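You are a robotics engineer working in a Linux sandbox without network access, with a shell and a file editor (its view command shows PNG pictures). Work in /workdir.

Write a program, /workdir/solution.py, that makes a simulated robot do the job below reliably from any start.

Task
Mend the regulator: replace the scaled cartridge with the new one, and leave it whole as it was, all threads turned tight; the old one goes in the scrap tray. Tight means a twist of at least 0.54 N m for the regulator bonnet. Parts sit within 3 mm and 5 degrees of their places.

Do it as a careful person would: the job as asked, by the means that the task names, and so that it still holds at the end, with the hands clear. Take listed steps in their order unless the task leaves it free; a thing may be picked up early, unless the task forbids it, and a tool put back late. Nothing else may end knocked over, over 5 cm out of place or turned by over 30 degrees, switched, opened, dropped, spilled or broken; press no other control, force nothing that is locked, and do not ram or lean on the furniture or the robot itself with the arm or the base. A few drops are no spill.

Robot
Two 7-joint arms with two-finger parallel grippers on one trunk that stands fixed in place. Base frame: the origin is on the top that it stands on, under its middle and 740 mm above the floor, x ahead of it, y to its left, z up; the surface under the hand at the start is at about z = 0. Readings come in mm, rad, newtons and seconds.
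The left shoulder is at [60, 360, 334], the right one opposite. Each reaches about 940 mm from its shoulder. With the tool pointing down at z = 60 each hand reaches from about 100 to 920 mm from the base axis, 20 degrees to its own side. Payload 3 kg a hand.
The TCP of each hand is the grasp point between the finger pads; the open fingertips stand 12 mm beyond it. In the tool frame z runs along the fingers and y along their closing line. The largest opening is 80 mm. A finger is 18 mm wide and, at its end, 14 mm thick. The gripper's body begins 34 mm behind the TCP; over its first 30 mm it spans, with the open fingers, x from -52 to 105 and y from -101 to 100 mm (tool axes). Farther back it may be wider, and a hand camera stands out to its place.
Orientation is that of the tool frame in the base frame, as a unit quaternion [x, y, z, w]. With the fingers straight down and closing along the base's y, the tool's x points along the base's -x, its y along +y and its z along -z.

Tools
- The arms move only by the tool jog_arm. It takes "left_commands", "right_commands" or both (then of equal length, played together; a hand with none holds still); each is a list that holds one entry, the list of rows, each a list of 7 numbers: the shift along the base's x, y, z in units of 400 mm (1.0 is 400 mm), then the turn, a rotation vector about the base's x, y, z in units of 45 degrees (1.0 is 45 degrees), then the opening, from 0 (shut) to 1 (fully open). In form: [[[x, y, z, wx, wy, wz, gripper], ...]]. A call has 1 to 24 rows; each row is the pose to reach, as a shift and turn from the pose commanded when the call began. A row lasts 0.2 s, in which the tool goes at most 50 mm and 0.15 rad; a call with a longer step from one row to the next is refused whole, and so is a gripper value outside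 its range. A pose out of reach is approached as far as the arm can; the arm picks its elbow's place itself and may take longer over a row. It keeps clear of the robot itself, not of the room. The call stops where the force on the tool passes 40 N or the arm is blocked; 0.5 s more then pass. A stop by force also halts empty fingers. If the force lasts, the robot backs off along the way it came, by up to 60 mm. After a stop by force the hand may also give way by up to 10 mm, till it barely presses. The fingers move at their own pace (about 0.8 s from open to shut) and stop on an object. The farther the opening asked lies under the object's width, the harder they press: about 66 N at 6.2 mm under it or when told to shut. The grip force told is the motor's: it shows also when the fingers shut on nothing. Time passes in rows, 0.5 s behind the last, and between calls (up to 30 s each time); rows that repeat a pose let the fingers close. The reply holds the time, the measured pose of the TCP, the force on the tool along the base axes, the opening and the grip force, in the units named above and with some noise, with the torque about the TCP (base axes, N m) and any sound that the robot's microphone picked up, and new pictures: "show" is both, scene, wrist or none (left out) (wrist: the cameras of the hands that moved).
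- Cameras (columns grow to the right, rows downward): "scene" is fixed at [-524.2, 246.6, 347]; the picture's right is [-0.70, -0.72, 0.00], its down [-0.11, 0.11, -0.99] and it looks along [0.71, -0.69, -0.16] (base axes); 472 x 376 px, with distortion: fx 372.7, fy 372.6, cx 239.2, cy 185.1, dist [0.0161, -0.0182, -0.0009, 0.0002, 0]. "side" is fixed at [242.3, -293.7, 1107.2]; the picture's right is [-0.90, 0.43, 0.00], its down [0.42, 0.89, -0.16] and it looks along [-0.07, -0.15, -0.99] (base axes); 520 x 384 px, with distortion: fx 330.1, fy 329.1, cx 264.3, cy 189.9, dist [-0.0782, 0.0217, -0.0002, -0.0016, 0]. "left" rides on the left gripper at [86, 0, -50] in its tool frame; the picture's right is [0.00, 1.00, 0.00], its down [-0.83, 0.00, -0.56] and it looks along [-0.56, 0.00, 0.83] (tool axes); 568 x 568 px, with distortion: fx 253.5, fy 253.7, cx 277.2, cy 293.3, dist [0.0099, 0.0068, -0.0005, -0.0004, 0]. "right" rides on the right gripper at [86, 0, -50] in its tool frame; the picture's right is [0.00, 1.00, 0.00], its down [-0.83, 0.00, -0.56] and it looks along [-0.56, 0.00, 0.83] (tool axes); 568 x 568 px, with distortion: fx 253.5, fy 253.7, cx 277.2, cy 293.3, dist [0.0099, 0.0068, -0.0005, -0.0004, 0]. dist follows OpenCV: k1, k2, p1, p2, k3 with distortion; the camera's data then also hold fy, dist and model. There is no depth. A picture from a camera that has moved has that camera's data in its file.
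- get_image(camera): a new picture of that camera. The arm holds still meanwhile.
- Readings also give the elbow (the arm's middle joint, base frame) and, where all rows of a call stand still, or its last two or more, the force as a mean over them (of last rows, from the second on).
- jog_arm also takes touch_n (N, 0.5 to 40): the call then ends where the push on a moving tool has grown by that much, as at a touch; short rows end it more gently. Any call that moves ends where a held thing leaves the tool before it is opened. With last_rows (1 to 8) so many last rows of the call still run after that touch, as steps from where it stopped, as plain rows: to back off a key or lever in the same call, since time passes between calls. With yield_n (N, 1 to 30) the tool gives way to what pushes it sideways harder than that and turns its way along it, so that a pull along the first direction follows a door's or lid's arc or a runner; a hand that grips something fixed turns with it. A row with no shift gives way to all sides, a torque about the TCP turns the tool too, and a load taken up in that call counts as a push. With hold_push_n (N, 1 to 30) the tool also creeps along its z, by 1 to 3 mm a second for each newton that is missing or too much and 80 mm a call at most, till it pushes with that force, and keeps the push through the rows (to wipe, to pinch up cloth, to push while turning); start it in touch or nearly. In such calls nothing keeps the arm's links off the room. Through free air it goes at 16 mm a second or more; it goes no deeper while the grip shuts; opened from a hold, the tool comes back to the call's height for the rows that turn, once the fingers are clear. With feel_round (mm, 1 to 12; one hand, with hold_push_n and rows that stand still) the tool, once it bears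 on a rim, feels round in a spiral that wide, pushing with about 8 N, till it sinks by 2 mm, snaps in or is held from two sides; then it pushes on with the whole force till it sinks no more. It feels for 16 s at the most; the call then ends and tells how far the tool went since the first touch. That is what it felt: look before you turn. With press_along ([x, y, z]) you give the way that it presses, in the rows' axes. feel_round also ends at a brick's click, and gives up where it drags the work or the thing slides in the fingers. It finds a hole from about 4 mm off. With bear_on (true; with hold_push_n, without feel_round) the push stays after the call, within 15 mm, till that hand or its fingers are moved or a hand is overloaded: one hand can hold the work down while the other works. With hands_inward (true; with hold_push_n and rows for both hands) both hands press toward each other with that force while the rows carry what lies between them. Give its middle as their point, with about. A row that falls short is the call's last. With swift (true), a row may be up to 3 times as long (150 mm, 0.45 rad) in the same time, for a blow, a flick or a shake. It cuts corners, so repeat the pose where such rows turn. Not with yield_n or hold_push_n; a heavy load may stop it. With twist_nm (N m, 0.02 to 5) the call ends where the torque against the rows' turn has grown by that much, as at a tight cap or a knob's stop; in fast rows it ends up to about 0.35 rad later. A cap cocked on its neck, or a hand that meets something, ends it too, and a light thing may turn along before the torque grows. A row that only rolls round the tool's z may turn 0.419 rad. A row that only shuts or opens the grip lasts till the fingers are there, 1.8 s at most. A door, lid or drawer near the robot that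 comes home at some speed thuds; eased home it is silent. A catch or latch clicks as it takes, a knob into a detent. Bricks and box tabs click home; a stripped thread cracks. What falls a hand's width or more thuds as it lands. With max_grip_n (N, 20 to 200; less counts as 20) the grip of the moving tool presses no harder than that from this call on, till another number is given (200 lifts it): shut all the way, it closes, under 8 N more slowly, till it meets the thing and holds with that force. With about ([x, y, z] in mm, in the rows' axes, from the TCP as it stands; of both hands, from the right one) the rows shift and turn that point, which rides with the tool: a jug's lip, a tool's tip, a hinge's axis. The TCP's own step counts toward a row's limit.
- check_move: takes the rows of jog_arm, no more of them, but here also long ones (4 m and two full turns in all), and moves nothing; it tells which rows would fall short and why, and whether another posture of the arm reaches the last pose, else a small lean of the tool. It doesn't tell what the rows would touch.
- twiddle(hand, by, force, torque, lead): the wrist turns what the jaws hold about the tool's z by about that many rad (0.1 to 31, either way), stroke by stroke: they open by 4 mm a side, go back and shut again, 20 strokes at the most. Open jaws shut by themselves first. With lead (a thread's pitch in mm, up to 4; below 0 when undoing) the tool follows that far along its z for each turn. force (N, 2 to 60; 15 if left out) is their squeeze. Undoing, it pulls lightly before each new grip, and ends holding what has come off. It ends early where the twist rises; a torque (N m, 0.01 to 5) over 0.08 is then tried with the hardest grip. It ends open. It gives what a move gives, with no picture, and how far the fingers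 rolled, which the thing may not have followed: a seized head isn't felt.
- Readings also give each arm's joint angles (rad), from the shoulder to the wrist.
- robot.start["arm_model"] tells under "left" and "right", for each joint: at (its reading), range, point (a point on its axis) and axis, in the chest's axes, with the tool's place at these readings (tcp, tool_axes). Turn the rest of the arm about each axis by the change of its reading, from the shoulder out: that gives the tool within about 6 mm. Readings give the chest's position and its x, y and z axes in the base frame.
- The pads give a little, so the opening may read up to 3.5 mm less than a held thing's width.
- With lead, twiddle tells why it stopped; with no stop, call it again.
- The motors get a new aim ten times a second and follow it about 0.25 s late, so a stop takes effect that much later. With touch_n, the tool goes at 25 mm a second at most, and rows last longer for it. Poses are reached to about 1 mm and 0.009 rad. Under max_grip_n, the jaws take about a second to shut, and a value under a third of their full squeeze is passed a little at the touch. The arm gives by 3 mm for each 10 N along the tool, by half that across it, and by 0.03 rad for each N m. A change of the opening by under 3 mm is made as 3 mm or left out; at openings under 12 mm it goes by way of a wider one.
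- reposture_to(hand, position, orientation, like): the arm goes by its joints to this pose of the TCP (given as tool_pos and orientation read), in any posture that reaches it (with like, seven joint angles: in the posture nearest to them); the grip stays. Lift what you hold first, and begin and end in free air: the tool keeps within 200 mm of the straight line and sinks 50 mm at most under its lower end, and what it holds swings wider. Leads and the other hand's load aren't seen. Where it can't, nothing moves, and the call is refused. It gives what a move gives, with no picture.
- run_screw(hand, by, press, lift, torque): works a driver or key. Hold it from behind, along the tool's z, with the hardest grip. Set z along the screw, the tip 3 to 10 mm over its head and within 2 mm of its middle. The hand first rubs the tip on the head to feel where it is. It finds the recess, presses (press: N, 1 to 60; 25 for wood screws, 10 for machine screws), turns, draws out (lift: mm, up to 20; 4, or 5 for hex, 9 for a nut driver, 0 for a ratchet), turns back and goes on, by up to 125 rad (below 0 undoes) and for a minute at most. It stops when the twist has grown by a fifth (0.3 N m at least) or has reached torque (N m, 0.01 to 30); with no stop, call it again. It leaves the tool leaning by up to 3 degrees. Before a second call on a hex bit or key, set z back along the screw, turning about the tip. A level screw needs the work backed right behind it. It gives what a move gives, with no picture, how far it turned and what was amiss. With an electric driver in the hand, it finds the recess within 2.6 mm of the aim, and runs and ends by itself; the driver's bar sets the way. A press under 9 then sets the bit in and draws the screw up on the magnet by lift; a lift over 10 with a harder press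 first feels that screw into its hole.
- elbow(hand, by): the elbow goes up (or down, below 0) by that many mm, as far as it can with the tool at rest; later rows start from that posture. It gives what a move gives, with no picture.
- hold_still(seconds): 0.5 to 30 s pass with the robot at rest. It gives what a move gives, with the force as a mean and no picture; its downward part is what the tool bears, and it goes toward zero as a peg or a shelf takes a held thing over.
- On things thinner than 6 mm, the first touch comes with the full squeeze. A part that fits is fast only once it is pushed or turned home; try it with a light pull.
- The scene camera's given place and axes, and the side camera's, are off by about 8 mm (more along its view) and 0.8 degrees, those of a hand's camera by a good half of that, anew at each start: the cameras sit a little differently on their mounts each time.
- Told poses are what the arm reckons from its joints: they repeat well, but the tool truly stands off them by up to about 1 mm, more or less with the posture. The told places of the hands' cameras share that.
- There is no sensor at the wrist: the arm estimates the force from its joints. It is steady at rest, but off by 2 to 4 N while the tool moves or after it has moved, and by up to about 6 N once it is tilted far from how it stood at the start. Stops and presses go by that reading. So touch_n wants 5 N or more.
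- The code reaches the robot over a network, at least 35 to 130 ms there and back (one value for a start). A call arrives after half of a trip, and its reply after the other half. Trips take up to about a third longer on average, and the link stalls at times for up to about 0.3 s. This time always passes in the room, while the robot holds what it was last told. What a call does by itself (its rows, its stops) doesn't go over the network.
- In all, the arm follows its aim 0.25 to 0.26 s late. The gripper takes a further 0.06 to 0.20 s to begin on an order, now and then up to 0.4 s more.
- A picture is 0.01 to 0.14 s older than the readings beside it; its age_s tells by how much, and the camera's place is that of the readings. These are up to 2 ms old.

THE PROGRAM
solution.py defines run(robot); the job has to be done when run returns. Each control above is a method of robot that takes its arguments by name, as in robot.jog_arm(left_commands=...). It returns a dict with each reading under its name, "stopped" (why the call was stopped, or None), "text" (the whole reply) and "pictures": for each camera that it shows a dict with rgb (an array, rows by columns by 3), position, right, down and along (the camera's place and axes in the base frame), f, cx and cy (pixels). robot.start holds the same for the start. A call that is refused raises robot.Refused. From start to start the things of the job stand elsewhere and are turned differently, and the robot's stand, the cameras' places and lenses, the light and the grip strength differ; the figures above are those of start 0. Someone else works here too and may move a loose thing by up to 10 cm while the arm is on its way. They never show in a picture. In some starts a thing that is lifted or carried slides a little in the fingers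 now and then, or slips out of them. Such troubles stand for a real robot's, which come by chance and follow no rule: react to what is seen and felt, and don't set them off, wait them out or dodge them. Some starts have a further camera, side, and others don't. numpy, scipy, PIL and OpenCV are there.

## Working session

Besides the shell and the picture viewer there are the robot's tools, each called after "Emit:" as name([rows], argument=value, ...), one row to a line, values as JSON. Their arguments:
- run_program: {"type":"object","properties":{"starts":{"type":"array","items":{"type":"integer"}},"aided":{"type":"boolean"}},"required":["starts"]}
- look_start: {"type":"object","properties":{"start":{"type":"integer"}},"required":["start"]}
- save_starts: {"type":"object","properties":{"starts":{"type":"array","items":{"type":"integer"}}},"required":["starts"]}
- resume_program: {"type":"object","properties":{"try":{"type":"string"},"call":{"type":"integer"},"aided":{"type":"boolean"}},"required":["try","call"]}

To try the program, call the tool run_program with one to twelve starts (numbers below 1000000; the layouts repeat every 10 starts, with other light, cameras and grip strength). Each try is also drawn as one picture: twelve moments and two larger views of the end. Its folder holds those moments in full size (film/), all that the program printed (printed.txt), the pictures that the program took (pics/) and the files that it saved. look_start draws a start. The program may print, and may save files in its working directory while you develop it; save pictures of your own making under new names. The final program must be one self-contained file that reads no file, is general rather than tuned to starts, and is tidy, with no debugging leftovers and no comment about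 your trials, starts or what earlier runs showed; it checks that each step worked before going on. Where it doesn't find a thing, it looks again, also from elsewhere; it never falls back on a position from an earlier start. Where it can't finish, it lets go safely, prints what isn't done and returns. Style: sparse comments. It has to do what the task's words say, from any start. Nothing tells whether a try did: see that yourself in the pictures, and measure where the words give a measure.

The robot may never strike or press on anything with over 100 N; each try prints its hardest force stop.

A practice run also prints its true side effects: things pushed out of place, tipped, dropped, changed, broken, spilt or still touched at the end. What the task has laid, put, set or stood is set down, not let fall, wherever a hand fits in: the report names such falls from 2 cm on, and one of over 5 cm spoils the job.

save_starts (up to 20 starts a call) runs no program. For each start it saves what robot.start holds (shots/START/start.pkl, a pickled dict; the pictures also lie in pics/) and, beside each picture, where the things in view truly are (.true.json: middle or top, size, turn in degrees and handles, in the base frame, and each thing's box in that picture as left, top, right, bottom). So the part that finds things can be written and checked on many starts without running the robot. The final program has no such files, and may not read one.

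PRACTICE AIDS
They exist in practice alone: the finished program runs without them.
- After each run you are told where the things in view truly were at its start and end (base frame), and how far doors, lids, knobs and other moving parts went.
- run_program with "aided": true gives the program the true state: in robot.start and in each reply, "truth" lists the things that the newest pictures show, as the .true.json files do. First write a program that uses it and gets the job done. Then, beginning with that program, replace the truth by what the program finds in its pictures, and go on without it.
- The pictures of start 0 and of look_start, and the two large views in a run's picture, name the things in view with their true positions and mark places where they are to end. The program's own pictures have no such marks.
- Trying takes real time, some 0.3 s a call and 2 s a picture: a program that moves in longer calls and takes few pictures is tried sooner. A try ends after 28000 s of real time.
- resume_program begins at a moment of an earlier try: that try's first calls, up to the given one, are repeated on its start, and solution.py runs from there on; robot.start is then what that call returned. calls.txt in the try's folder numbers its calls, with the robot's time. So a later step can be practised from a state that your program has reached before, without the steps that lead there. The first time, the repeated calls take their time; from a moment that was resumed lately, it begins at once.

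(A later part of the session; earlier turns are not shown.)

```bash
cd /workdir; cat src/e_job.py
```

```text
# The job

# How a part is taken: the hand's yaw (None for any) and lean, and the lean at which the part then stands upright.
# Once it is held, point is its held point in the tool frame, and stance its Place with the yaw counted from the hand's.
Grasp = namedtuple('Grasp', 'yaw lean upright point stance', defaults=(None, None))
STRAIGHT = Grasp(None, 0.0, 0.0)


def grasps(place):
    if place.rise == UPRIGHT:
        return [Grasp(None, lean, lean) for lean in (0.0, 0.25, -0.35, 0.45)]
    tip = UPRIGHT - place.rise
    return [Grasp(place.yaw + np.pi * flip, lean, lean + (tip if flip else -tip))
            for flip, lean in ((1, -0.3), (0, 0.7), (0, 0.5), (1, 0.0), (0, 0.0))]


def grip_point(place, grasp):
    """The TCP for a grasp; a leaning fingertip is kept off the part's shoulder and off the bench."""
    def reach(lean):
        return 12 * np.cos(lean) + 9 * abs(np.sin(lean))
    point = at(place.xy, place.z) + axis_of(place.yaw, place.rise) * max(reach(grasp.upright) - 12, 0)
    return at(point, max(point[2], reach(grasp.lean) + 2))


class Job:
    def __init__(self, robot):
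        self.robot = robot
        readings = dict(robot.start)
        self.hands = [Hand(robot, name, readings) for name in ('right', 'left')]
        self.views = [View(robot.start['pictures'][hand.name], hand, self.hands) for hand in self.hands]
        self.bench = Bench(self.hands)
        self.main = self.strokes = None
        self.scrapped = False
        self.spoilt_spots = []

    # Getting about

    def other(self, hand):
        return self.hands[hand is self.hands[0]]

    def planner(self, hand, other_at_rest=False):
        other = self.other(hand)
        return Planner(hand.arm, self.bench.shapes, (other.arm, other.rest if other_at_rest else other.q), bool(hand.part))

    def station(self, hand, position, touch, yaw=None, lean=0.0, sweep=0.0, near=None):
        return self.planner(hand, True).station(hand.q if near is None else near, position, touch, yaw, lean, sweep)

    def best_station(self, hand, positions, touch, lean, near=None):
        stations = []
        for position in positions:
            stations.append(self.station(hand, position, touch, lean=lean, near=near))
            if stations[-1].room > 25:
                break
        return max(stations, key=lambda station: station.room)

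    def choose_rest(self, hand):
        planner, regulator = self.planner(hand), self.bench.regulator[:2]
        places = [at(hand.arm.shoulder, 440) + 390 * axis_of(angle * np.sign(hand.arm.shoulder[1]), 0) for angle in (1.0, 0.6, 0.2, -0.2)]
        stations = [planner.station(hand.q, place, None) for place in places]
        hand.rest = max(stations, key=lambda station: min(station.room, 35) + min(norm(station.xy - regulator), 600) / 20).q

    def choose_main(self):
        """The arm and the stroke that turn the bonnet best."""
        position = at(self.bench.regulator, BONNET.seat + BONNET.hold)
        for sweep, needed in ((2.6, 25), (1.8, 20), (1.2, 14), (0.8, 3)):
            options = [(self.station(hand, position, ['regulator'], sweep=sweep), hand) for hand in self.hands]
            strokes, main = max(options, key=lambda option: min(option[0].room, 45))
            if strokes.room >= needed:
                return strokes, main
        raise Trouble('neither arm can turn the bonnet')

    def retire(self, hand):
        if abs(hand.q - hand.rest).max() > 0.35:
            hand.travel(self.planner(hand), hand.rest)

    def visit(self, hand, station):
        if station.room < 3:
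            raise Trouble('a place is out of the clear reach of the arm')
        self.retire(self.other(hand))
        hand.travel(self.planner(hand), station.q)

    def descend(self, hand, position, orientation, touch):
        way = [(between, orientation) for between in np.linspace(hand.pos, position, 5)]
        if self.planner(hand).follow(hand.q, way, touch)[0][0] < 0:
            raise Trouble('the way down is not clear')
        hand.go(position, orientation, within=0.6)

    # Looking

    def look(self, hand):
        return View(self.robot.get_image(camera=hand.name)['pictures'][hand.name], hand, self.hands)

    def look_round(self, centres):
        """Views from high up at these places, from one side after another."""
        for centre, yaw in ((centre, yaw) for centre in centres for yaw in (0, np.pi, UPRIGHT, -UPRIGHT)):
            position = at(centre, 400) - 130 * axis_of(yaw, 0)
            for hand in sorted(self.hands, key=lambda hand: norm(hand.pos - position)):
                station = self.station(hand, position, None, yaw)
                if station.room > 20:
                    self.visit(hand, station)
                    yield self.look(hand)
                    break

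    def survey(self):
        bench = self.bench
        for hand, way in zip(self.hands, (1, -1)):
            if hand.rest is None:
                hand.rest = hand.q
                hand.go(at(hand.pos - [np.clip(hand.pos[0] - 420, 0, 60), 0, 0], 440), hand.rot)
                for _ in range(2):
                    hand.shift((0, 0, 0), way * UPRIGHT * UP, turn_step=0.3)
                    self.views.append(self.look(hand))
                hand.rest = hand.q
            find_mount([view for view in self.views if view.hand is hand and view.gap > 70])
        more = self.look_round([(280, 0), (280, -280), (280, 280)])
        while not bench.read(self.views):
            view = next(more, None)
            if view is None:
                break
            self.views.append(view)
        if bench.regulator is None or bench.tray is None:
            raise Trouble('the regulator or the scrap tray is not to be seen')
        for part in (OLD, SPRING, BONNET):
            bench.seat(part, part.seat)
        self.find(NEW, bench.regulator[:2], self.views)
        bench.note_clutter()
        for hand in self.hands:
            self.choose_rest(hand)

    def find(self, part, near, views=()):
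        """Looks all over the bench for a part: in the views at hand, then from several sides."""
        places = self.bench.vacant(grid(near, 800, 4))
        found = [find_part(view, part, part.stances[:1], places) for view in views]
        more = self.look_round([near + (0, side) for side in (0, -300, 300)])
        while not found or max(score for score, _ in found) < 0.4:
            view = next(more, None)
            if view is None:
                break
            found.append(find_part(view, part, part.stances, places))
        score, place = max(found, key=lambda entry: entry[0], default=(0, None))
        if score < 0.28:
            raise Trouble(f'the {part.name} is not to be seen')
        self.bench.put(part, place)

    def recall(self, part):
        """Finds a part that went missing. What is not on the bench lies in the regulator or the tray, if it was lost there."""
        bench = self.bench
        if part in bench.missing:
            xy = bench.missing[part]
            try:
                self.find(part, xy)
            except Trouble:
                if norm(xy - bench.regulator[:2]) < 45:
                    bench.seat(part, THREAD_START if part is BONNET else part.seat)
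                elif part is OLD and norm(xy - bench.tray[:2]) < 45:
                    bench.take(part)
                    self.scrapped = True
                else:
                    raise

    def check_place(self, part, views, within):
        """Updates a part's place from the latest view; it has to be about where it was thought to be."""
        bench = self.bench
        was = bench.places[part]
        places = bench.vacant(grid(was.xy, 135, 3), [part.name, 'clutter'])
        score, place = find_part(views[-1], part, [was[2:]], places, was.yaw + np.linspace(-1.25, 1.25, 11))
        if score < 0.22:
            bench.lose(part, was.xy)
            raise Trouble(f'the {part.name} is not where it was')
        still = norm(place.xy - was.xy) < within and abs(wrap(place.yaw - was.yaw)) < 0.3
        pose, _ = trace(views if still else views[-1:], round_rim(part, place[2:], 72), np.r_[place.xy, place.yaw], 'thing', (5, 3, 2))
        bench.put(part, place._replace(xy=pose[:2], yaw=0.0 if place.rise == UPRIGHT else pose[2]))
        if not still:
            raise Trouble(f'the {part.name} has been moved')

    # Picking up and setting down

    def approach(self, hand, part, station, grasp):
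        """Brings the open fingers round a part, on the bench or in the regulator."""
        bench, inside = self.bench, part in self.bench.stack

        def pose(above):
            place = bench.places[part]
            yaw = station.yaw if grasp.yaw is None else station.yaw + wrap(2 * (place.yaw - station.yaw)) / 2
            top = part.height - part.hold if place.rise == UPRIGHT else part.radius
            return grip_point(place, grasp) + (above + top if above else 0) * UP, down(yaw, grasp.lean)
        hand.set_opening(part.opening)
        self.visit(hand, station)
        if not inside:
            views = [self.look(hand)]
            self.check_place(part, views, 15)
            self.descend(hand, *pose(38), [part.name])
            self.check_place(part, views + [self.look(hand)], 5)
        self.descend(hand, *pose(20), ['regulator' if inside else part.name])
        position, orientation = pose(0)
        if hand.feel(position, orientation, 8):
            if hand.pos[2] > position[2] + 6:
                hand.lost = part
                raise Trouble(f'the fingers met something over the {part.name}')
            hand.go(at(position, hand.pos[2] + 1), orientation)

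    def hold(self, hand, part, grasp):
        """Notes how the fingers hold a part, which now goes with the hand."""
        place = self.bench.places[part]
        point = (at(place.xy, place.z) - hand.pos) @ hand.rot * [1, 0, 1]
        stance = place._replace(yaw=place.yaw - hand.yaw, z=part.hold if place.rise == UPRIGHT else place.z)
        hand.grasp = grasp._replace(point=point, stance=stance)
        self.bench.take(part)

    def pick(self, hand, part, station, grasp):
        self.approach(hand, part, station, grasp)
        hand.grip(part)
        seated = part in self.bench.stack
        self.hold(hand, part, grasp)
        if seated and hand.shift(40 * UP, step=2.5):
            self.bench.seat(part, part.seat)
            raise Trouble(f'the {part.name} does not come out')
        hand.rise()

    def fetch(self, part, goals, touch):
        """Takes a part so that it can be stood with its foot at one of the goals; gives the hand and its station there."""
        place = self.bench.places[part]
        beside = ['regulator' if part in self.bench.stack else part.name]
        options = []
        for grasp, hand in ((grasp, hand) for grasp in grasps(place) for hand in (self.main, self.other(self.main))):
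            source = self.station(hand, grip_point(place, grasp), beside, grasp.yaw, grasp.lean)
            if source.room >= 3:
                goal = self.best_station(hand, goals + part.hold * UP, touch, grasp.upright, source.q)
                options.append((min(source.room, goal.room), hand, grasp, source, goal))
                if options[-1][0] > 20:
                    break
        if not options:
            raise Trouble(f'the {part.name} is out of clear reach')
        room, hand, grasp, source, goal = max(options, key=lambda option: option[0] if option[0] >= 6 else min(option[3].room, 30) - 99)
        self.pick(hand, part, source, grasp)
        if room < 6:
            self.park(hand, self.hands)
            raise Trouble(f'no arm can take the {part.name} all the way')
        return hand, goal

    def set_down(self, hand, station, z, touch):
        """Lowers the held part until it stands, which should be with its held point at the height z."""
        part, orientation = hand.part, down(station.yaw, station.lean)
        position = at(station.xy, z) - orientation @ hand.grasp.point
        self.descend(hand, position + 14 * UP, orientation, touch)
        if not hand.feel(position - 12 * UP, orientation, step=1.5, expected=position[2]) or abs(hand.pos[2] - position[2]) > 9:
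            self.spoilt_spots.append(station.xy)
            raise Trouble(f'the {part.name} did not come to stand')
        xy = (hand.pos + hand.rot @ hand.grasp.point)[:2]
        hand.set_opening(part.opening)
        return xy

    def park(self, hand, takers=None):
        """Puts the held part on the mat, the way it was when picked up."""
        part, stance = hand.part, hand.grasp.stance
        spots = []
        for xy in self.bench.spots(takers or [hand]):
            if len(spots) < 12 and all(norm(xy - other) > 60 for other in spots + self.spoilt_spots):
                spots.append(xy)
        if not spots:
            raise Trouble(f'no free place for the {part.name}')
        station = self.best_station(hand, [at(xy, max(stance.z, 17)) for xy in spots], [], hand.grasp.lean)
        self.visit(hand, station)
        if not self.bench.is_bare(self.look(hand), station.xy):
            self.spoilt_spots.append(station.xy)
            raise Trouble(f'no free place for the {part.name}')
        xy = self.set_down(hand, station, stance.z, [])
        self.bench.put(part, stance._replace(xy=xy, yaw=0.0 if stance.rise == UPRIGHT else stance.yaw + hand.yaw))
        hand.rise()

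    def fit(self, part, blocked, seated):
        """Lowers a part into the regulator until its foot is at the height seated; where it lands at blocked, feels round."""
        self.recall(part)
        foot = at(self.bench.regulator, seated)
        hand, station = self.fetch(part, foot[None], ['regulator'])
        self.visit(hand, station)
        orientation = down(station.yaw, station.lean)
        home = foot + part.hold * UP - orientation @ hand.grasp.point
        self.descend(hand, home + (blocked - seated + 10) * UP, orientation, ['regulator'])
        for offset in SEARCH:
            hand.go(at(home + offset, hand.pos[2]), orientation, within=0.5)
            hand.feel(home + offset - 10 * UP, orientation, step=2, expected=home[2])
            if hand.pos[2] - home[2] < (blocked - seated) / 2:
                break
            hand.shift(4 * UP)
        else:
            raise Trouble(f'the {part.name} does not go in')
        if part is NEW:
            hand.go(hand.pos + 2 * UP, orientation)
            depth = hand.aim[2] - home[2] + 17
            hand.shift(-depth * UP, step=depth / 21.5, touch_n=29)
        if abs(hand.pos[2] - home[2]) > 4.5:
            raise Trouble(f'the {part.name} does not go home')
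        self.bench.seat(part, seated)
        hand.set_opening(part.opening)
        hand.rise()

    # The bonnet's thread

    def reach_bonnet(self):
        if self.main is None:
            strokes, hand = self.choose_main()
            self.visit(hand, strokes)
            views = []
            for way in (-0.4, 0.4):
                hand.go(at(strokes.xy, HOVER), down(strokes.yaw + way * strokes.sweep))
                views.append(self.look(hand))
            self.bench.see_regulator(views)
            self.strokes, self.main = strokes, hand
        self.approach(self.main, BONNET, self.strokes, STRAIGHT)
        return self.main, self.strokes

    def regrip(self, way):
        """Takes the bonnet afresh, at this share of the stroke from its middle."""
        hand, place = self.main, self.bench.places[BONNET]
        hand.set_opening(BONNET.opening)
        hand.tie_aim()
        hand.go(at(place.xy, place.z), down(self.strokes.yaw + way * self.strokes.sweep), turn_step=0.14)
        hand.grip(BONNET)

    def follow_thread(self, turn):
        foot = self.bench.places[BONNET].z - BONNET.hold + LEAD * turn / TURN
        self.bench.seat(BONNET, np.clip(foot, BONNET.seat, THREAD_START + 1))

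    def centre(self, grips):
        """Shut fingers stand evenly about the bonnet, which tells where its axis is along their closing line."""
        hand, pose = self.main, self.bench.regulator
        grips.append((hand.rot[:2, 1], hand.pos[:2]))
        lines = np.array([line for line, _ in grips])
        offsets = np.array([line @ (xy - pose[:2]) for line, xy in grips])
        self.bench.move_regulator(pose + at(np.linalg.solve(lines.T @ lines + 0.02 * np.eye(2), lines.T @ offsets), 0))

    def unscrew(self):
        hand, strokes = self.reach_bonnet()
        grips = []
        for way in (0.5, -0.1):
            self.regrip(way)
            self.centre(grips)
        for stroke in range(int(6 * TURN / strokes.sweep)):
            self.regrip(-0.5)
            self.centre(grips)
            if hand.shift((LEAD * strokes.sweep / TURN + 1.5) * UP, strokes.sweep * UP, turn_step=0.25 if stroke else 0.1):
                raise Trouble('the bonnet does not turn')
            self.centre(grips)
            self.follow_thread(strokes.sweep)
            if self.bench.places[BONNET].z - BONNET.hold > THREAD_START - 2 and not hand.shift(12 * UP, step=1.5, touch_n=7):
                self.bench.seat(BONNET, hand.pos[2] - BONNET.hold)
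                self.hold(hand, BONNET, STRAIGHT)
                hand.rise()
                return
        raise Trouble('the bonnet does not come off')

    def tighten(self, slack):
        """Turns on in small steps while the thread resists; True once it is tight, or the fingers slip at a twist high enough."""
        twists = []
        for _ in range(11):
            self.main.shift((0, 0, 0), -0.04 * UP)
            twists.append(self.main.twist - slack)
            if min(twists[-2:]) > TIGHT - 0.1 and twists[-1] > TIGHT and len(twists) > 1:
                return True
            if len(twists) > 2 and max(twists[-3:]) < 0.25:
                return False
        return np.mean(twists[-5:]) > TIGHT - 0.15

    def screw_on(self):
        if BONNET not in self.bench.stack:
            self.fit(BONNET, 89, THREAD_START)
        hand, strokes = self.reach_bonnet()
        slack = []
        for _ in range(int(7 * TURN / strokes.sweep)):
            self.regrip(0.5)
            slack.append(hand.twist)
            left, before = self.bench.places[BONNET].z - BONNET.hold - BONNET.seat, hand.yaw
            stopped = hand.shift(-(LEAD * strokes.sweep / TURN + 0.7) * UP, -strokes.sweep * UP,
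                                 turn_step=0.16 if left > 1.5 else 0.1, twist_nm=0.3)
            turn = (before - hand.yaw + 0.3) % TURN - 0.3
            self.follow_thread(-turn)
            if stopped and turn < strokes.sweep - 0.45 and self.tighten(np.mean(slack)):
                if left - LEAD * turn / TURN > 2.5:
                    break
                hand.set_opening(BONNET.opening)
                hand.rise()
                return
        hand.set_opening(BONNET.opening)
        hand.rise()
        self.unscrew()
        raise Trouble('the bonnet does not run home on its thread')

    # The steps

    def take_bonnet_off(self):
        self.recall(BONNET)
        if BONNET in self.bench.stack:
            self.unscrew()
            self.park(self.main)

    def take_spring_out(self):
        self.recall(SPRING)
        if SPRING in self.bench.stack:
            station = self.station(self.main, grip_point(self.bench.places[SPRING], STRAIGHT), ['regulator'])
            self.pick(self.main, SPRING, station, STRAIGHT)
            self.park(self.main)

    def tray_places(self):
        return placed([(0, 0, 4), (0, 25, 4), (0, -25, 4), (12, 0, 4), (-12, 0, 4)], self.bench.tray)

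    def scrap_old(self):
        self.recall(OLD)
        if self.scrapped:
            return
        hand, station = self.fetch(OLD, self.tray_places(), ['tray'])
        for _ in range(4):
            self.visit(hand, station)
            self.bench.see_tray(self.look(hand))
            if norm(self.tray_places()[:, :2] - station.xy).min() < 10:
                self.set_down(hand, station, 4 + OLD.hold, ['tray'])
                self.scrapped = True
                hand.rise()
                return
            station = self.best_station(hand, self.tray_places() + OLD.hold * UP, ['tray'], station.lean)
        raise Trouble('the scrap tray does not stay in its place')

    def stand_clear(self):
        for hand in self.hands:
            self.retire(hand)

    def recover(self):
        """After a trouble: the hands come up, and a part that is still held goes onto the bench."""
        for hand in self.hands:
            if hand.lost:
                self.bench.lose(hand.lost, hand.pos[:2])
                hand.lost = None
            if hand.part in self.bench.stack:
                hand.set_opening(hand.part.opening)
            hand.rise()
            if hand.part:
                self.park(hand)

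    def let_go(self):
        """Lowers what cannot be parked onto whatever is under it."""
        for hand in self.hands:
            if hand.part and hand.feel(at(hand.pos, 0), hand.aim_rot):
                hand.set_opening(hand.part.opening)
                hand.rise()

    def attempt(self, step, tries):
        """Gives None when the step has worked, else its last trouble."""
        trouble = None
        for _ in range(tries):
            try:
                if trouble:
                    self.recover()
                return step()
            except Trouble as found:
                trouble = found
        return trouble

    def run(self):
        steps = [('find the regulator, the scrap tray and the new cartridge', self.survey, 3),
                 ('take the bonnet off', self.take_bonnet_off, 8),
                 ('take the spring out', self.take_spring_out, 8),
                 ('put the old cartridge in the scrap tray', self.scrap_old, 12),
                 ('fit the new cartridge', lambda: self.fit(NEW, 74, NEW.seat), 12),
                 ('fit the spring', lambda: self.fit(SPRING, 93, SPRING.seat), 12),
                 ('screw the bonnet on tight', self.screw_on, 12),
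                 ('move the hands clear', self.stand_clear, 3)]
        for n, (_, step, tries) in enumerate(steps):
            trouble = self.attempt(step, tries)
            if trouble:
                if self.attempt(self.recover, 3):
                    self.attempt(self.let_go, 1)
                print(f'Stopped, as {trouble}. Not done: ' + '; '.join(name for name, _, _ in steps[n:]) + '.')
                return


def run(robot):
    Job(robot).run()
```

```bash
cd /workdir; cat src/d_1view.py src/d_2things.py dev/hooks.py dev/log.sh dev/data.py; ls runs | tail -30
```

```text
# Pictures

def ramp(value, zero, one):
    return np.clip((value - zero) / (one - zero), 0, 1).astype(np.float32)


def disc(radius):
    return cv2.getStructuringElement(cv2.MORPH_ELLIPSE, (2 * int(radius) + 1,) * 2)


def mat_tone(tone):
    """The commonest tone among the greenest of a picture."""
    tones = cv2.GaussianBlur(tone, (0, 0), 2)[::4, ::4].reshape(-1, 3)
    tones = tones[tones[:, 2] > min(3.3, np.median(tones[:, 2]) - 0.1)]
    mat = np.median(tones[np.argsort(tones[:, 0] + 0.3 * tones[:, 1])[:len(tones) // 40]], 0)
    for _ in range(6):
        away = norm(tones[:, :2] - mat[:2])
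        mat = np.median(tones[away < away.min() + 0.09], 0)
    return mat if mat[0] < 0.02 and mat[1] < -0.05 else np.float32([-0.17, -0.23, 4.7])


class View:
    """A hand camera's picture. Colours are judged against the green mat, which cancels light and colour cast."""

    def __init__(self, picture, hand, hands):
        self.hand, self.rgb = hand, np.float32(picture['rgb'])
        self.axes = np.array([picture[key] for key in ('right', 'down', 'along')], float)
        self.focal = np.array([picture['f'], picture.get('fy', picture['f'])])
        self.middle = np.array([picture['cx'], picture['cy']])
        self.lens = np.array(picture.get('dist', np.zeros(5)), float)
        self.tool, self.gap = self.axes.T @ hand.camera_axes, hand.gap
        self.origin = hand.pos + self.tool @ hand.camera_place
        self.clear = self.past_robot(hands)
        red, green, blue = np.moveaxis(np.log(cv2.GaussianBlur(self.rgb, (0, 0), 0.7) + 4), 2, 0)
        tone = np.stack([red - green, blue - green, green], 2)
        red, blue, light = np.moveaxis(tone - mat_tone(tone), 2, 0)
        thing = np.maximum(ramp(np.hypot(red, blue), 0.07, 0.19), ramp(light, -1.5, -2.0))
        solid = cv2.morphologyEx(thing, cv2.MORPH_CLOSE, disc(1 + 2.5 * self.focal[0] / self.origin[2]))
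        brass = thing * ramp(red - blue, 0.35, 0.65)
        black, white = ramp(light, -0.45, -1.0), thing * (1 - brass) * ramp(light, -0.15, 0.2)
        self.layers = {'thing': solid, 'mat': 1 - solid, 'brass': brass, 'grey': solid * (1 - brass),
                       'black': black, 'lit': 1 - black, 'white': white, 'dull': 1 - white}

    def project(self, points, mount=None):
        """Pixels of points, with the error of the camera's mount taken out."""
        mount = self.hand.mount if mount is None else mount
        local = ((points - self.origin) @ self.axes.T - mount[:3]) @ Rotation.from_rotvec(mount[3:] / 300).as_matrix()
        x, y = np.clip(np.moveaxis(local[..., :2], -1, 0) / np.maximum(local[..., 2], 1e-3), -1.6, 1.6)
        k1, k2, p1, p2, k3 = self.lens
        r2 = x * x + y * y
        scale = 1 + r2 * (k1 + r2 * (k2 + r2 * k3))
        return np.stack([x * scale + 2 * p1 * x * y + p2 * (r2 + 2 * x * x),
                         y * scale + 2 * p2 * x * y + p1 * (r2 + 2 * y * y)], -1) * self.focal + self.middle

    def past_robot(self, hands):
        """1 where the robot itself does not stand in the view."""
        post = np.linspace((0, 0, 100), (-180, 0, 1000), 30)
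        balls = [np.c_[post, np.full(30, 28)], [[0, 0, 30, 58], [25, 0, 95, 42], [-35, 0, 95, 42], [-80, 0, 95, 42]]]
        for hand in hands:
            arm = hand.arm
            balls.append(np.c_[arm.balls(hand.q)[0], arm.radius][~arm.load & ~arm.finger])
            balls.append([[*at(arm.shoulder, 60) - [back, 0, 0], 88] for back in (0, 70)])
            for side in (-1, 1):
                finger = [(0, side * (hand.gap / 2 + out), z) for out, z in ((6, 4), (8, -9), (14, -22), (20, -34))]
                balls.append(np.c_[hand.pos + finger @ hand.rot.T, [13, 14, 15, 17]])
            if hand.part:
                balls.append([[*hand.pos - drop * UP, hand.part.radius + 3] for drop in np.linspace(-10, hand.part.hold - 8, 5)])
        balls = np.vstack(balls)
        centres = balls[:, :3] - self.origin
        keep = norm(centres) > balls[:, 3] + 22
        height, width = self.rgb.shape[:2]
        pixels = np.mgrid[1.5:height:4, 1.5:width:4][::-1].transpose(1, 2, 0)
        flat = cv2.undistortPoints(((pixels - self.middle) / self.focal).reshape(-1, 1, 2), np.eye(3), self.lens).reshape(pixels.shape)
        rays = unit(flat @ self.axes[:2] + self.axes[2])
        hidden = (rays @ centres[keep].T > np.sqrt(norm(centres[keep]) ** 2 - balls[keep, 3] ** 2)).any(2)
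        return cv2.resize(np.float32(~hidden & (flat[..., 1] < 0.7)), (width, height))

    def sample(self, image, pixels):
        """The image at the pixels, which are rows of points; 0 outside it."""
        rows = np.float32(pixels)
        return np.vstack([cv2.remap(image, rows[i:i + 30000], None, cv2.INTER_LINEAR) for i in range(0, len(rows), 30000)])

    def edges(self, points, outward, reach, inner, outer, masked=True):
        """Looks along each outward direction for the step from the inner layer to the outer; gives places, directions and weights."""
        pixels = self.project(points)
        ways = unit(self.project(points + outward) - pixels)
        steps = np.arange(-reach - 3, reach + 3.1, 0.25)
        lines = pixels[:, None] + steps[:, None] * ways[:, None]
        inside, outside, clear = (np.cumsum(self.sample(image, lines), 1) for image in (self.layers[inner], self.layers[outer], self.clear))
        contrast = (inside[:, 12:-12] - inside[:, :-24]) * (outside[:, 24:] - outside[:, 12:-12]) / 144
        if masked:
            contrast *= clear[:, 24:] - clear[:, :-24] > 23
        best = np.argmax(contrast - 0.1 * abs(steps[12:-12]) / reach, 1)
        return pixels + (steps[12 + best, None] + 0.125) * ways, ways, ramp(contrast.max(1), 0.25, 0.6)

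    def pads(self):
        """Points on the edges of the black finger pads, and their outward directions."""
        sides = [((9, 2.5, 9.3), (9, 7.5, 9.3), (0, 0, 1)), ((-9, 2.5, -4.9), (-9, 7.5, -4.9), (0, 0, -1)),
                 ((9, 8.8, -3), (9, 8.8, 8), (0, 1, 0)), ((5, 8.7, -4.9), (-6, 8.7, -4.9), (0, 1, 0)),
                 ((-9, 0.4, -4), (-9, 0.4, -1), (0, -1, 0))]
        points = np.vstack([np.linspace(a, b, 5) for a, b, _ in sides]) + [0, self.gap / 2, 0]
        outward = np.repeat([way for _, _, way in sides], 5, 0)
        points, outward = (np.vstack([half, half * [1, -1, 1]]) for half in (points, outward))
        return self.origin + (points - self.hand.camera_place) @ self.tool.T, outward @ self.tool.T


def find_mount(views):
    """Sets the error of a hand camera's mount from where the pads stand in its pictures."""
    def likeness(mount):
        return sum(way * view.sample(view.layers['lit'], view.project(points + 2 * way * outward, mount)[None]).sum()
                   for view, (points, outward) in zip(views, rims) for way in (-1, 1))
    rims, hand = [view.pads() for view in views], views[0].hand
    hand.mount = max((np.array([x, y, z, 0, 0, 0.]) for x in range(-16, 17, 2) for y in range(-16, 17, 2) for z in range(-24, 25, 6)), key=likeness)
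    for reach in (6, 4, 2):
        found = [view.edges(*rim, reach, 'black', 'lit', False) for view, rim in zip(views, rims)]

        def misses(mount):
            return np.concatenate([weights * np.arcsinh(((view.project(points, mount) - pixels) * ways).sum(1))
                                   for view, (points, _), (pixels, ways, weights) in zip(views, rims, found)])
        hand.mount = least_squares(lambda mount: np.r_[misses(mount) / len(views) ** 0.5, mount / [4, 4, 8, 1.2, 1.2, 1.5]],
                                   hand.mount, loss='soft_l1').x


# What the things look like. A look gives, for a view and some poses, groups of points with the layer expected there.

def lattice(xs, ys, z):
    return np.array([(x, y, z) for x in xs for y in ys], float)


def border(half_x, half_y, z, count, share=0.9):
    """Points along the sides of a rectangle, and their outward directions."""
    along = np.linspace(-share, share, count)
    sides = [(lattice([way * half_x], along * half_y, z), (way, 0, 0)) for way in (-1, 1)]
    sides += [(lattice(along[::2] * half_x, [way * half_y], z), (0, way, 0)) for way in (-1, 1)]
    return np.vstack([points for points, _ in sides]), np.vstack([np.tile(way, (len(points), 1)) for points, way in sides])


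def rigid_look(*groups):
    def look(view, poses):
        return [(layer, points @ spin(poses[:, 2]).transpose(0, 2, 1) + (poses * [1, 1, 0])[:, None]) for layer, points in groups]
    return look


def on_leaflet(points):
    """Points of the leaflet's sloping face, given from its middle, upward and sideways."""
    return points[:, :1] * [0.451, 0, 0.892] + points * [0, 1, 0] + [-29, 0, 132.5]


REGULATOR_LOOK = rigid_look(('brass', np.vstack([lattice([0], (-80, -60, -35, 35, 60, 80), 48), [(0, 0, z) for z in (70, 100, 125)]])),
                            ('grey', lattice((-34, 34), (-120, -90, -60, 60, 90, 120), 5)), ('mat', border(56, 146, 3, 7)[0]))
TRAY_LOOK = rigid_look(('grey', border(42, 57, 20, 5)[0]), ('thing', lattice((-20, 20), (-30, 0, 30), 4)), ('mat', border(58, 73, 20, 5)[0]))
LEAFLET_LOOK = rigid_look(('white', on_leaflet(border(135, 197, 0, 7)[0])), ('dull', on_leaflet(border(162, 224, 0, 7)[0])),
                          ('mat', lattice([-112], np.linspace(-200, 200, 7), 0)))


def plate_rim(view, pose):
    points, outward = border(45, 130, 5, 40, 0.96)
    points, outward = placed(points, pose), outward @ spin(pose[2]).T
    points[((view.origin - points) * outward).sum(1) > 0, 2] = 0
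    return points, outward


def leaflet_rim(view, pose):
    points, outward = border(148.5, 210, 0, 30)
    return placed(on_leaflet(points), pose), (on_leaflet(points + outward) - on_leaflet(points)) @ spin(pose[2]).T


def round_rim(part, stance, count):
    """The outermost points of a part as a view sees it, and their outward directions; a pose is that of its held point."""
    heights, radii = np.array(part.profile, float).T
    angles = np.arange(count)[:, None] * TURN / count

    def rim(view, poses):
        axis = axis_of(poses[..., 2], stance[0])[..., None, :]
        foot = (poses * [1, 1, 0] + stance[1] * UP)[..., None, :] - part.hold * axis - view.origin
        ray = unit(foot + part.height / 2 * axis)
        side = unit(np.cross(ray, view.axes[1]))
        outward = np.cos(angles) * side + np.sin(angles) * np.cross(ray, side)
        radial = unit(outward - (outward * axis).sum(-1, keepdims=True) * axis)
        out, far = ((foot * way).sum(-1)[..., None] + (axis * way).sum(-1)[..., None] * heights + (radial * way).sum(-1)[..., None] * radii
                    for way in (outward, ray))
        ring = np.argmax(out / np.maximum(far, 1), -1)[..., None]
        return view.origin + foot + heights[ring] * axis + radii[ring] * radial, outward
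    return rim


def round_look(part, stance):
    rim = round_rim(part, stance, 14)

    def look(view, poses):
        points, outward = rim(view, poses)
        groups = [('thing', points - 2.5 * outward), (part.colour, points - 4 * outward), ('mat', points + 4 * outward)]
        if part is NEW:
            groups.append(('brass', (poses * [1, 1, 0] + stance[1] * UP)[:, None] + 3 * outward[:, ::4]))
        return groups
    return look


def match(views, look, poses):
    """How well the views together agree with a thing at each of the poses, from 0 to 1."""
    hits = seen = 0
    for view in views:
        groups = [(layer, view.project(points)) for layer, points in look(view, poses)]
        clear = [view.sample(view.clear, pixels) for _, pixels in groups]
        hits = hits + np.array([(view.sample(view.layers[layer], pixels) * free).mean(1) for (layer, pixels), free in zip(groups, clear)])
        seen = seen + np.array([free.mean(1) for free in clear])
    return (hits / (seen + 0.15 * np.maximum(1 - seen, 0) + 1e-6)).prod(0) * ramp(seen.mean(0), 0.3, 0.85)


def search(views, look, places, yaws):
    """The best score and pose among these places and yaws."""
    best = 0.0, np.zeros(3)
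    for yaw in yaws if len(places) else ():
        poses = np.c_[places, np.full(len(places), yaw)]
        scores = match(views, look, poses)
        best = max(best, (scores.max(), poses[scores.argmax()]), key=lambda found: found[0])
    return best


def grid(centre, reach, step):
    line = np.arange(-reach, reach + 0.1, step)
    return np.stack(np.meshgrid(line + centre[0], line + centre[1], indexing='ij'), -1)


def mat_map(views, places, z=0.0):
    """For a grid of places: how surely a view shows the bare mat there, and whether any view shows the place at all."""
    mat = seen = 0
    for view in views:
        pixels = view.project(np.dstack([places, np.full(places.shape[:2], z)]))
        mat = np.maximum(mat, view.sample(cv2.erode(view.layers['mat'] * view.clear, disc(1)), pixels))
        seen = np.maximum(seen, view.sample(view.clear, pixels))
    return mat > 0.6, seen > 0.5


def trace(views, rim, pose, inner, reaches):
    """Fits a thing's pose to its rim against the mat; also gives the share of the rim that agrees."""
    scale = np.array([1, 1, 50, 1.0])
    start = state = np.r_[pose, 0] * scale
    for reach in reaches:
        found = [view.edges(*rim(view, (state / scale)[:3]), reach, inner, 'mat') for view in views]
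        weights = np.concatenate([weights for _, _, weights in found])

        def misses(state):
            return np.concatenate([((view.project(rim(view, (state / scale)[:3])[0]) - pixels) * ways).sum(1) + state[3]
                                   for view, (pixels, ways, _) in zip(views, found)])
        state = least_squares(lambda state: np.r_[weights * np.arcsinh(misses(state) / max(0.7, reach / 4)), (state - start) / [20, 20, 20, 1]],
                              state, loss='soft_l1').x
    return (state / scale)[:3], np.mean(weights * (abs(misses(state)) < 2))


def find_part(view, part, stances, places, yaws=np.arange(24) * TURN / 24):
    """The best score and Place for a part in one view, with its held point over one of these places."""
    best = 0.0, None
    near = cv2.dilate(view.layers['thing'] * view.clear, disc(1 + 7 * view.focal[0] / view.origin[2]))
    for stance in stances if len(places) else ():
        upright = stance[0] == UPRIGHT
        likely = places[view.sample(near, view.project(np.c_[places, np.full(len(places), stance[1])][:, None]))[:, 0] > 0.5]
        look = round_look(part, stance)
        score, pose = search([view], look, likely, [0] if upright else yaws)
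        if score > 0.15:
            score, pose = search([view], look, grid(pose, 4, 1).reshape(-1, 2), [0] if upright else pose[2] + np.linspace(-0.2, 0.2, 7))
        if score > best[0]:
            best = score, Place(pose[:2], pose[2], *stance)
    return best

# ---------------- development hooks ----------------
import pickle as _pk, time as _tm, traceback as _tb, inspect as _in
np.set_printoptions(precision=2, suppress=True, linewidth=220)
SEEN = {}
_LOG = open('log.txt', 'w', buffering=1)
_print = print
EVENTS = []
def log(*a): _print(*a, file=_LOG)
def event(*a): log('!!', *a); EVENTS.append(' '.join(map(str, a))[:170])
def print(*a): event('PRINT', *a)
class Spy:
    def __init__(s, robot):
        s._r = robot; s.start = robot.start; s.Refused = robot.Refused; s.n = 0; s.k = 0; s.last = dict(robot.start); s.t0 = _tm.process_time(); s.held = {}
        s.see(robot.start)
        _pk.dump(robot.start, open('p00.pkl', 'wb'))
    def see(s, r):
        t = r.get('truth') or []
        for x in (t['things'] if isinstance(t, dict) else t):
            if x['name'] == 'scrap tray' and 'top' not in x: continue
            old = SEEN.get(x['name']); c = np.array(x.get('centre', x.get('top')))
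            near = min(norm(c - s.last[h+'_tool_pos']) for h in ('left', 'right'))
            if old and near > 45 and x['name'] not in s.held and norm(c - old.get('centre', old.get('top'))) > 3 and old.get('near', 99) > 45:
                event(s.n, 'MOVED', x['name'], old.get('centre', old.get('top')), c, x.get('tilt'))
            SEEN[x['name']] = {**x, 'near': near, 'n': s.n}
    def __getattr__(s, name):
        def f(**kw):
            s.n += 1
            who = '>'.join(fr.function for fr in reversed(_in.stack(0)[1:10]) if fr.function not in ('call', 'jog', 'run', 'shift', 'toward', '<module>', 'f', '_run', 'main', 'step', 'attempt', '<genexpr>', '<lambda>', '_run_code', '_run_module_as_main', 'set_opening', 'look', 'look_round'))
            cpu = _tm.process_time() - s.t0
            try: r = getattr(s._r, name)(**kw)
            except Exception as e:
                s.n -= 1; s.t0 = _tm.process_time()
                event(s.n, who[-30:], 'REFUSED', e); log('    ', kw.get('hand'), s.last.get(kw.get('hand', '')+'_joint angles'), np.round(kw.get('like', []), 3).tolist()); raise
            s.t0 = _tm.process_time()
            if name == 'get_image':
                s.k += 1; s.see(r)
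                _pk.dump({'pic': r['pictures'][kw['camera']], 'cam': kw['camera'], 'read': {k: v for k, v in s.last.items() if k not in ('pictures', 'truth')}, 'truth': r.get('truth'), 'seen': SEEN, 'who': who}, open('p%02d.pkl' % s.k, 'wb'))
                log(s.n, who[-40:], 'PIC p%02d' % s.k, 'cpu%.1f' % cpu if cpu > 1 else ''); return r
            s.last.update(r); s.see(r)
            h = kw.get('hand') or ('left' if 'left_commands' in kw else 'right')
            R = Rotation.from_quat(r[h+'_orientation']).as_matrix()
            extra = [x for x in r['text'].split('\n') if x and not x.startswith(('left_', 'right_', 'chest', 'clock', 'left joints', 'right joints', 'stops so far', 'stopped', 'head pan'))]
            dev = 'dev %.2f' % abs(np.array(r[h+'_joint angles']) - kw['like']).max() if 'like' in kw else ''
            held, now = '', {}
            if r[h+'_finger_force'] > 10:
                for k, t in SEEN.items():
                    if 'centre' in t and ('cartridge' in k or 'regulator' in k) and t['n'] == s.n:
                        d = np.array(t['centre']) - r[h+'_tool_pos']
                        if norm(d) < 36 and abs(t['size'][0] - {0: 40, 1: 24, 2: 54}[int(np.searchsorted([20, 29], r[h+'_finger_gap']))]) < 3:
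                            held += '[%s %s t%s]' % (k[-6:], np.round(d @ R, 0), t.get('tilt')); now[k] = d @ R
                            if k in s.held and norm(now[k] - s.held[k]) > 2.2 and 'screw' not in who: event(s.n, who[-25:], 'SLID', k, s.held[k], now[k], 't', t.get('tilt'))
            s.held = now
            stop = str(r['stopped'] or '')
            if stop and 'as much as was asked' not in stop and 'by the amount asked' not in stop: event(s.n, who[-25:], stop[:130])
            if extra: event(s.n, who[-25:], extra)
            log(s.n, who[-40:], h[0], 't%.0f' % r['clock'], 'cpu%.1f' % cpu if cpu > 1 else '', r[h+'_tool_pos'], 'y%.1f' % np.degrees(np.arctan2(-R[0,1], R[1,1])), 'F', r[h+'_force'], 'T', r[h+'_ft_torque'][2], 'g', r[h+'_finger_gap'], dev, held, 'STOP' if stop else '')
            return r
        return f
_init = Trouble.__init__
def _ti(s, *a): _init(s, *a); event(SPY[0].n, 'TROUBLE', *a) if not isinstance(s, Refusal) else None
Trouble.__init__ = _ti
def _wrap(obj, name, fmt):
    f = getattr(obj, name) if not isinstance(obj, dict) else obj[name]
    def g(*a, **k):
        r = f(*a, **k); log('   #', name, *fmt(r, *a)); return r
    setattr(obj, name, g) if not isinstance(obj, dict) else obj.__setitem__(name, g)
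def _tr(part):
    t = [v for k, v in SEEN.items() if part.name.replace('old', 'scaled') in k]
    return ('true', t[0].get('centre'), t[0].get('tilt'), t[0].get('yaw')) if t else ()
_wrap(globals(), 'find_part', lambda r, v, part, *a: (part.name, '%.2f' % r[0], r[1] and np.r_[r[1].xy, r[1].yaw, r[1].rise], *_tr(part)))
_wrap(globals(), 'trace', lambda r, *a: (r[0], '%.2f' % r[1]))
_wrap(Job, 'station', lambda r, s, hand, pos, *a: (hand.name[0], pos, 'yaw %.2f lean %.2f sweep %.1f room %.0f' % r[2:]))
_wrap(Bench, 'read', lambda r, s, *a: (r, s.regulator, s.tray, s.leaflet))
_wrap(Bench, 'see_tray', lambda r, s, *a: (r, s.tray))
SPY = []
_run = run
def run(robot):
    SPY.append(Spy(robot))
    try: _run(SPY[0]); event('END t%.0f calls %d cpu %.0f' % (SPY[0].last['clock'], SPY[0].n, _tm.process_time()))
    except Exception as e: log(_tb.format_exc()); event('EXC', repr(e), [f.name for f in _tb.extract_tb(e.__traceback__)][-5:])
    for e in EVENTS[-6:]: _print(e)
#!/bin/bash
sed -E 's/ +/ /g; s/, /,/g' /workdir/runs/$1*/log.txt | awk -v a=${2:-0} -v b=${3:-9999} '{if ($1+0>0) n=$1+0} n>=a && n<=b' | cut -c1-${4:-190}
import sys, glob, pickle, time, re, types, numpy as np
sys.path.insert(0,'/workdir/dev')
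for _f in ['a_head','b_plan','c_hand']+[x.split('/')[-1][:-3] for x in sorted(glob.glob('/workdir/src/d_*.py'))]:
    exec(compile(open(f'/workdir/src/{_f}.py').read(), _f, 'exec'))
from lay import lay
np.set_printoptions(precision=2, suppress=True, linewidth=200)
class Run:
    def __init__(s, d):
        s.d = d; s.n = int(d.split('start')[-1]); s.reg, s.new, s.tray, s.leaf = lay(s.n)
        s.start = pickle.load(open(glob.glob(d+'/p00*.pkl')[0], 'rb'))
        s.readings = dict(s.start); robot = types.SimpleNamespace(start=s.start)
        s.hands = {h: Hand(robot, h, s.readings) for h in ('right', 'left')}
        s.files = sorted([f for f in glob.glob(d+'/p*.pkl') if 'p00' not in f], key=lambda f: int(re.findall(r'p(\d+)\.pkl', f)[0]))
        s.recs = [pickle.load(open(f, 'rb')) for f in s.files]
    def view(s, i):
        r = s.recs[i]; s.readings.update(r['read'])
        return View(r['pic'], s.hands[r['cam']], list(s.hands.values()))
    def start_view(s, cam):
        s.readings.update(s.start)
        return View(s.start['pictures'][cam], s.hands[cam], list(s.hands.values()))
    def idx(s, word): return [i for i, r in enumerate(s.recs) if word in r['who']]
    def true(s, i, name):
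        for t in s.recs[i]['truth'] or []:
            if name in t['name']: return t
def runs(*pats):
    for p in pats or ('009*', '011*'):
        for d in sorted(glob.glob('/workdir/runs/'+p)): yield Run(d)
def big(v, k=2): return cv2.resize(np.ascontiguousarray(v.rgb[:, :, ::-1].astype(np.uint8)), None, fx=k, fy=k, interpolation=cv2.INTER_CUBIC)
def dots(im, v, pts, col=(0,255,255), k=2, r=1):
    for p in v.project(np.array(pts, float).reshape(-1, 3)):
        if np.isfinite(p).all() and abs(p).max() < 3000: cv2.circle(im, tuple((((p+.5)*k-.5)*16).astype(int)), r*16, col, -1, cv2.LINE_AA, 4)
def crop(im, v, c, half, k=2):
    u = (v.project(np.array(c, float))*k).astype(int); pad = cv2.copyMakeBorder(im, *[3000]*4, cv2.BORDER_CONSTANT)
    u = np.clip(u, -2000, 3000) + 3000
    return pad[u[1]-half:u[1]+half, u[0]-half:u[0]+half].copy()
from mont import mont
def calibrate(r):
    for cam in ('right', 'left'):
        find_mount([r.start_view(cam)] + [r.view(i) for i in r.idx('survey') if r.recs[i]['cam'] == cam])
def tactile(r):
    L = [l for l in open(r.d + '/log.txt') if 'unscrew>grip' in l]
    P = np.array([eval(re.search(r'\[[^\]]*\]', l).group(0)) for l in L[3:]])
    return P[:, :2].mean(0) if len(P) else np.zeros(2)
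def setdowns(r):
    out={}
    try: L=open(r.d+'/log.txt').read().split('\n')
    except: return out
    for l in L:
        if 'park>set_down>feel' in l and 'STOP' in l and not l.startswith('!!'):
            g=float(re.search(r' g ([\d.]+)',l).group(1)); out['bonnet' if g>29 else 'spring']=np.array(eval(re.search(r'\[[^\]]*\]', l).group(0)))[:2]
    return out
def rebuild(r):
    """Bench as the survey gave it."""
    calibrate(r); H=list(r.hands.values()); b=Bench(H)
    b.read([r.start_view(c) for c in ('right','left')]+[r.view(i) for i in r.idx('survey')])
    for p in (OLD,SPRING,BONNET): b.seat(p,p.seat)
    b.put(NEW,Place(r.new,0,UPRIGHT,53.5)); b.note_clutter(); return b
010_start24
010_start25
010_start26
010_start27
010_start28
010_start29
011_start22
011_start23
011_start24
011_start25
011_start26
011_start27
011_start28
011_start29
011_start30
011_start31
011_start33
011_start37
012_start22
012_start25
012_start40
012_start41
012_start42
012_start43
012_start44
012_start45
012_start46
012_start47
012_start48
012_start49
```

```bash
cd /workdir; grep -n '!!' runs/012_start43/log.txt | head -30 | cut -c1-220; grep -n '!!' runs/012_start46/log.txt | head -20 | cut -c1-220; ls runs/012_start46
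```

```text
1:!! 1 survey>go ['head pan, tilt: [-0.211, 1.124]']
3:!! 2 survey ['head pan, tilt: [-0.211, 1.124]']
6:!! 4 survey ['head pan, tilt: [-0.211, 1.124]']
9:!! 6 survey>go ['head pan, tilt: [-0.211, 1.124]']
11:!! 7 survey ['head pan, tilt: [-0.211, 1.124]']
14:!! 9 survey ['head pan, tilt: [-0.211, 1.124]']
27:!! 11 onnet>visit>retire>travel ['head pan, tilt: [-0.211, 1.124]']
29:!! 12 reach_bonnet>visit>travel ['head pan, tilt: [-0.211, 1.124]']
31:!! 13 f>unscrew>reach_bonnet>go ['head pan, tilt: [-0.211, 1.124]']
34:!! 15 f>unscrew>reach_bonnet>go ['head pan, tilt: [-0.211, 1.124]']
38:!! 17 rew>reach_bonnet>approach ['head pan, tilt: [-0.211, 1.124]']
40:!! 18 net>approach>visit>travel ['head pan, tilt: [-0.211, 1.124]']
42:!! 19 onnet>approach>descend>go ['head pan, tilt: [-0.211, 1.124]']
44:!! 20 each_bonnet>approach>feel ['head pan, tilt: [-0.211, 1.124]']
46:!! 21 bonnet_off>unscrew>regrip ['head pan, tilt: [-0.211, 1.124]']
48:!! 22 net_off>unscrew>regrip>go ['head pan, tilt: [-0.211, 1.124]']
50:!! 23 t_off>unscrew>regrip>grip ['head pan, tilt: [-0.211, 1.124]']
52:!! 24 bonnet_off>unscrew>regrip ['head pan, tilt: [-0.211, 1.124]']
54:!! 25 net_off>unscrew>regrip>go ['head pan, tilt: [-0.211, 1.124]']
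56:!! 26 t_off>unscrew>regrip>grip ['head pan, tilt: [-0.211, 1.124]']
58:!! 27 bonnet_off>unscrew>regrip ['head pan, tilt: [-0.211, 1.124]']
60:!! 28 net_off>unscrew>regrip>go ['head pan, tilt: [-0.211, 1.124]']
62:!! 29 t_off>unscrew>regrip>grip ['head pan, tilt: [-0.211, 1.124]']
64:!! 30 take_bonnet_off>unscrew ['head pan, tilt: [-0.211, 1.124]']
66:!! 31 take_bonnet_off>unscrew ['head pan, tilt: [-0.211, 1.124]']
68:!! 32 bonnet_off>unscrew>regrip ['head pan, tilt: [-0.211, 1.124]']
70:!! 33 net_off>unscrew>regrip>go ['head pan, tilt: [-0.211, 1.124]']
72:!! 34 t_off>unscrew>regrip>grip ['head pan, tilt: [-0.211, 1.124]']
74:!! 35 take_bonnet_off>unscrew ['head pan, tilt: [-0.211, 1.124]']
76:!! 36 bonnet_off>unscrew>regrip ['head pan, tilt: [-0.211, 1.124]']
273:!! 220 TROUBLE the new cartridge does not go in
404:!! 343 TROUBLE the new cartridge does not go in
421:!! 355 MOVED new cartridge [305.0, 264.0, 28.0] [311. 336.  28.] 0
426:!! 356 TROUBLE the new cartridge has been moved
445:!! 369 fit>visit>travel SLID new cartridge [ 0.11 -0.81 25.32] [-0.27  0.25 28.  ] t 0
447:!! 370 fit>descend>go SLID new cartridge [-0.27  0.25 28.  ] [-0.2   0.47 31.7 ] t 0
549:!! 470 TROUBLE the new cartridge does not go in
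568:!! 483 TROUBLE the new cartridge has been moved
579:!! 485 TROUBLE the new cartridge is out of clear reach
590:!! 487 TROUBLE the new cartridge is out of clear reach
601:!! 489 TROUBLE the new cartridge is out of clear reach
612:!! 491 TROUBLE the new cartridge is out of clear reach
623:!! 493 TROUBLE the new cartridge is out of clear reach
634:!! 495 TROUBLE the new cartridge is out of clear reach
645:!! 497 TROUBLE the new cartridge is out of clear reach
648:!! PRINT Stopped, as the new cartridge is out of clear reach. Not done: fit the new cartridge; fit the spring; screw the bonnet on tight; move the hands clear.
649:!! END t739 calls 499 cpu 65
calls.txt
film
film.png
log.txt
p00.pkl
p01.pkl
p02.pkl
p03.pkl
p04.pkl
p05.pkl
p06.pkl
p07.pkl
p08.pkl
p09.pkl
p10.pkl
p11.pkl
p12.pkl
p13.pkl
p14.pkl
p15.pkl
p16.pkl
p17.pkl
p18.pkl
p19.pkl
p20.pkl
p21.pkl
pics
printed.txt
solution.py
```

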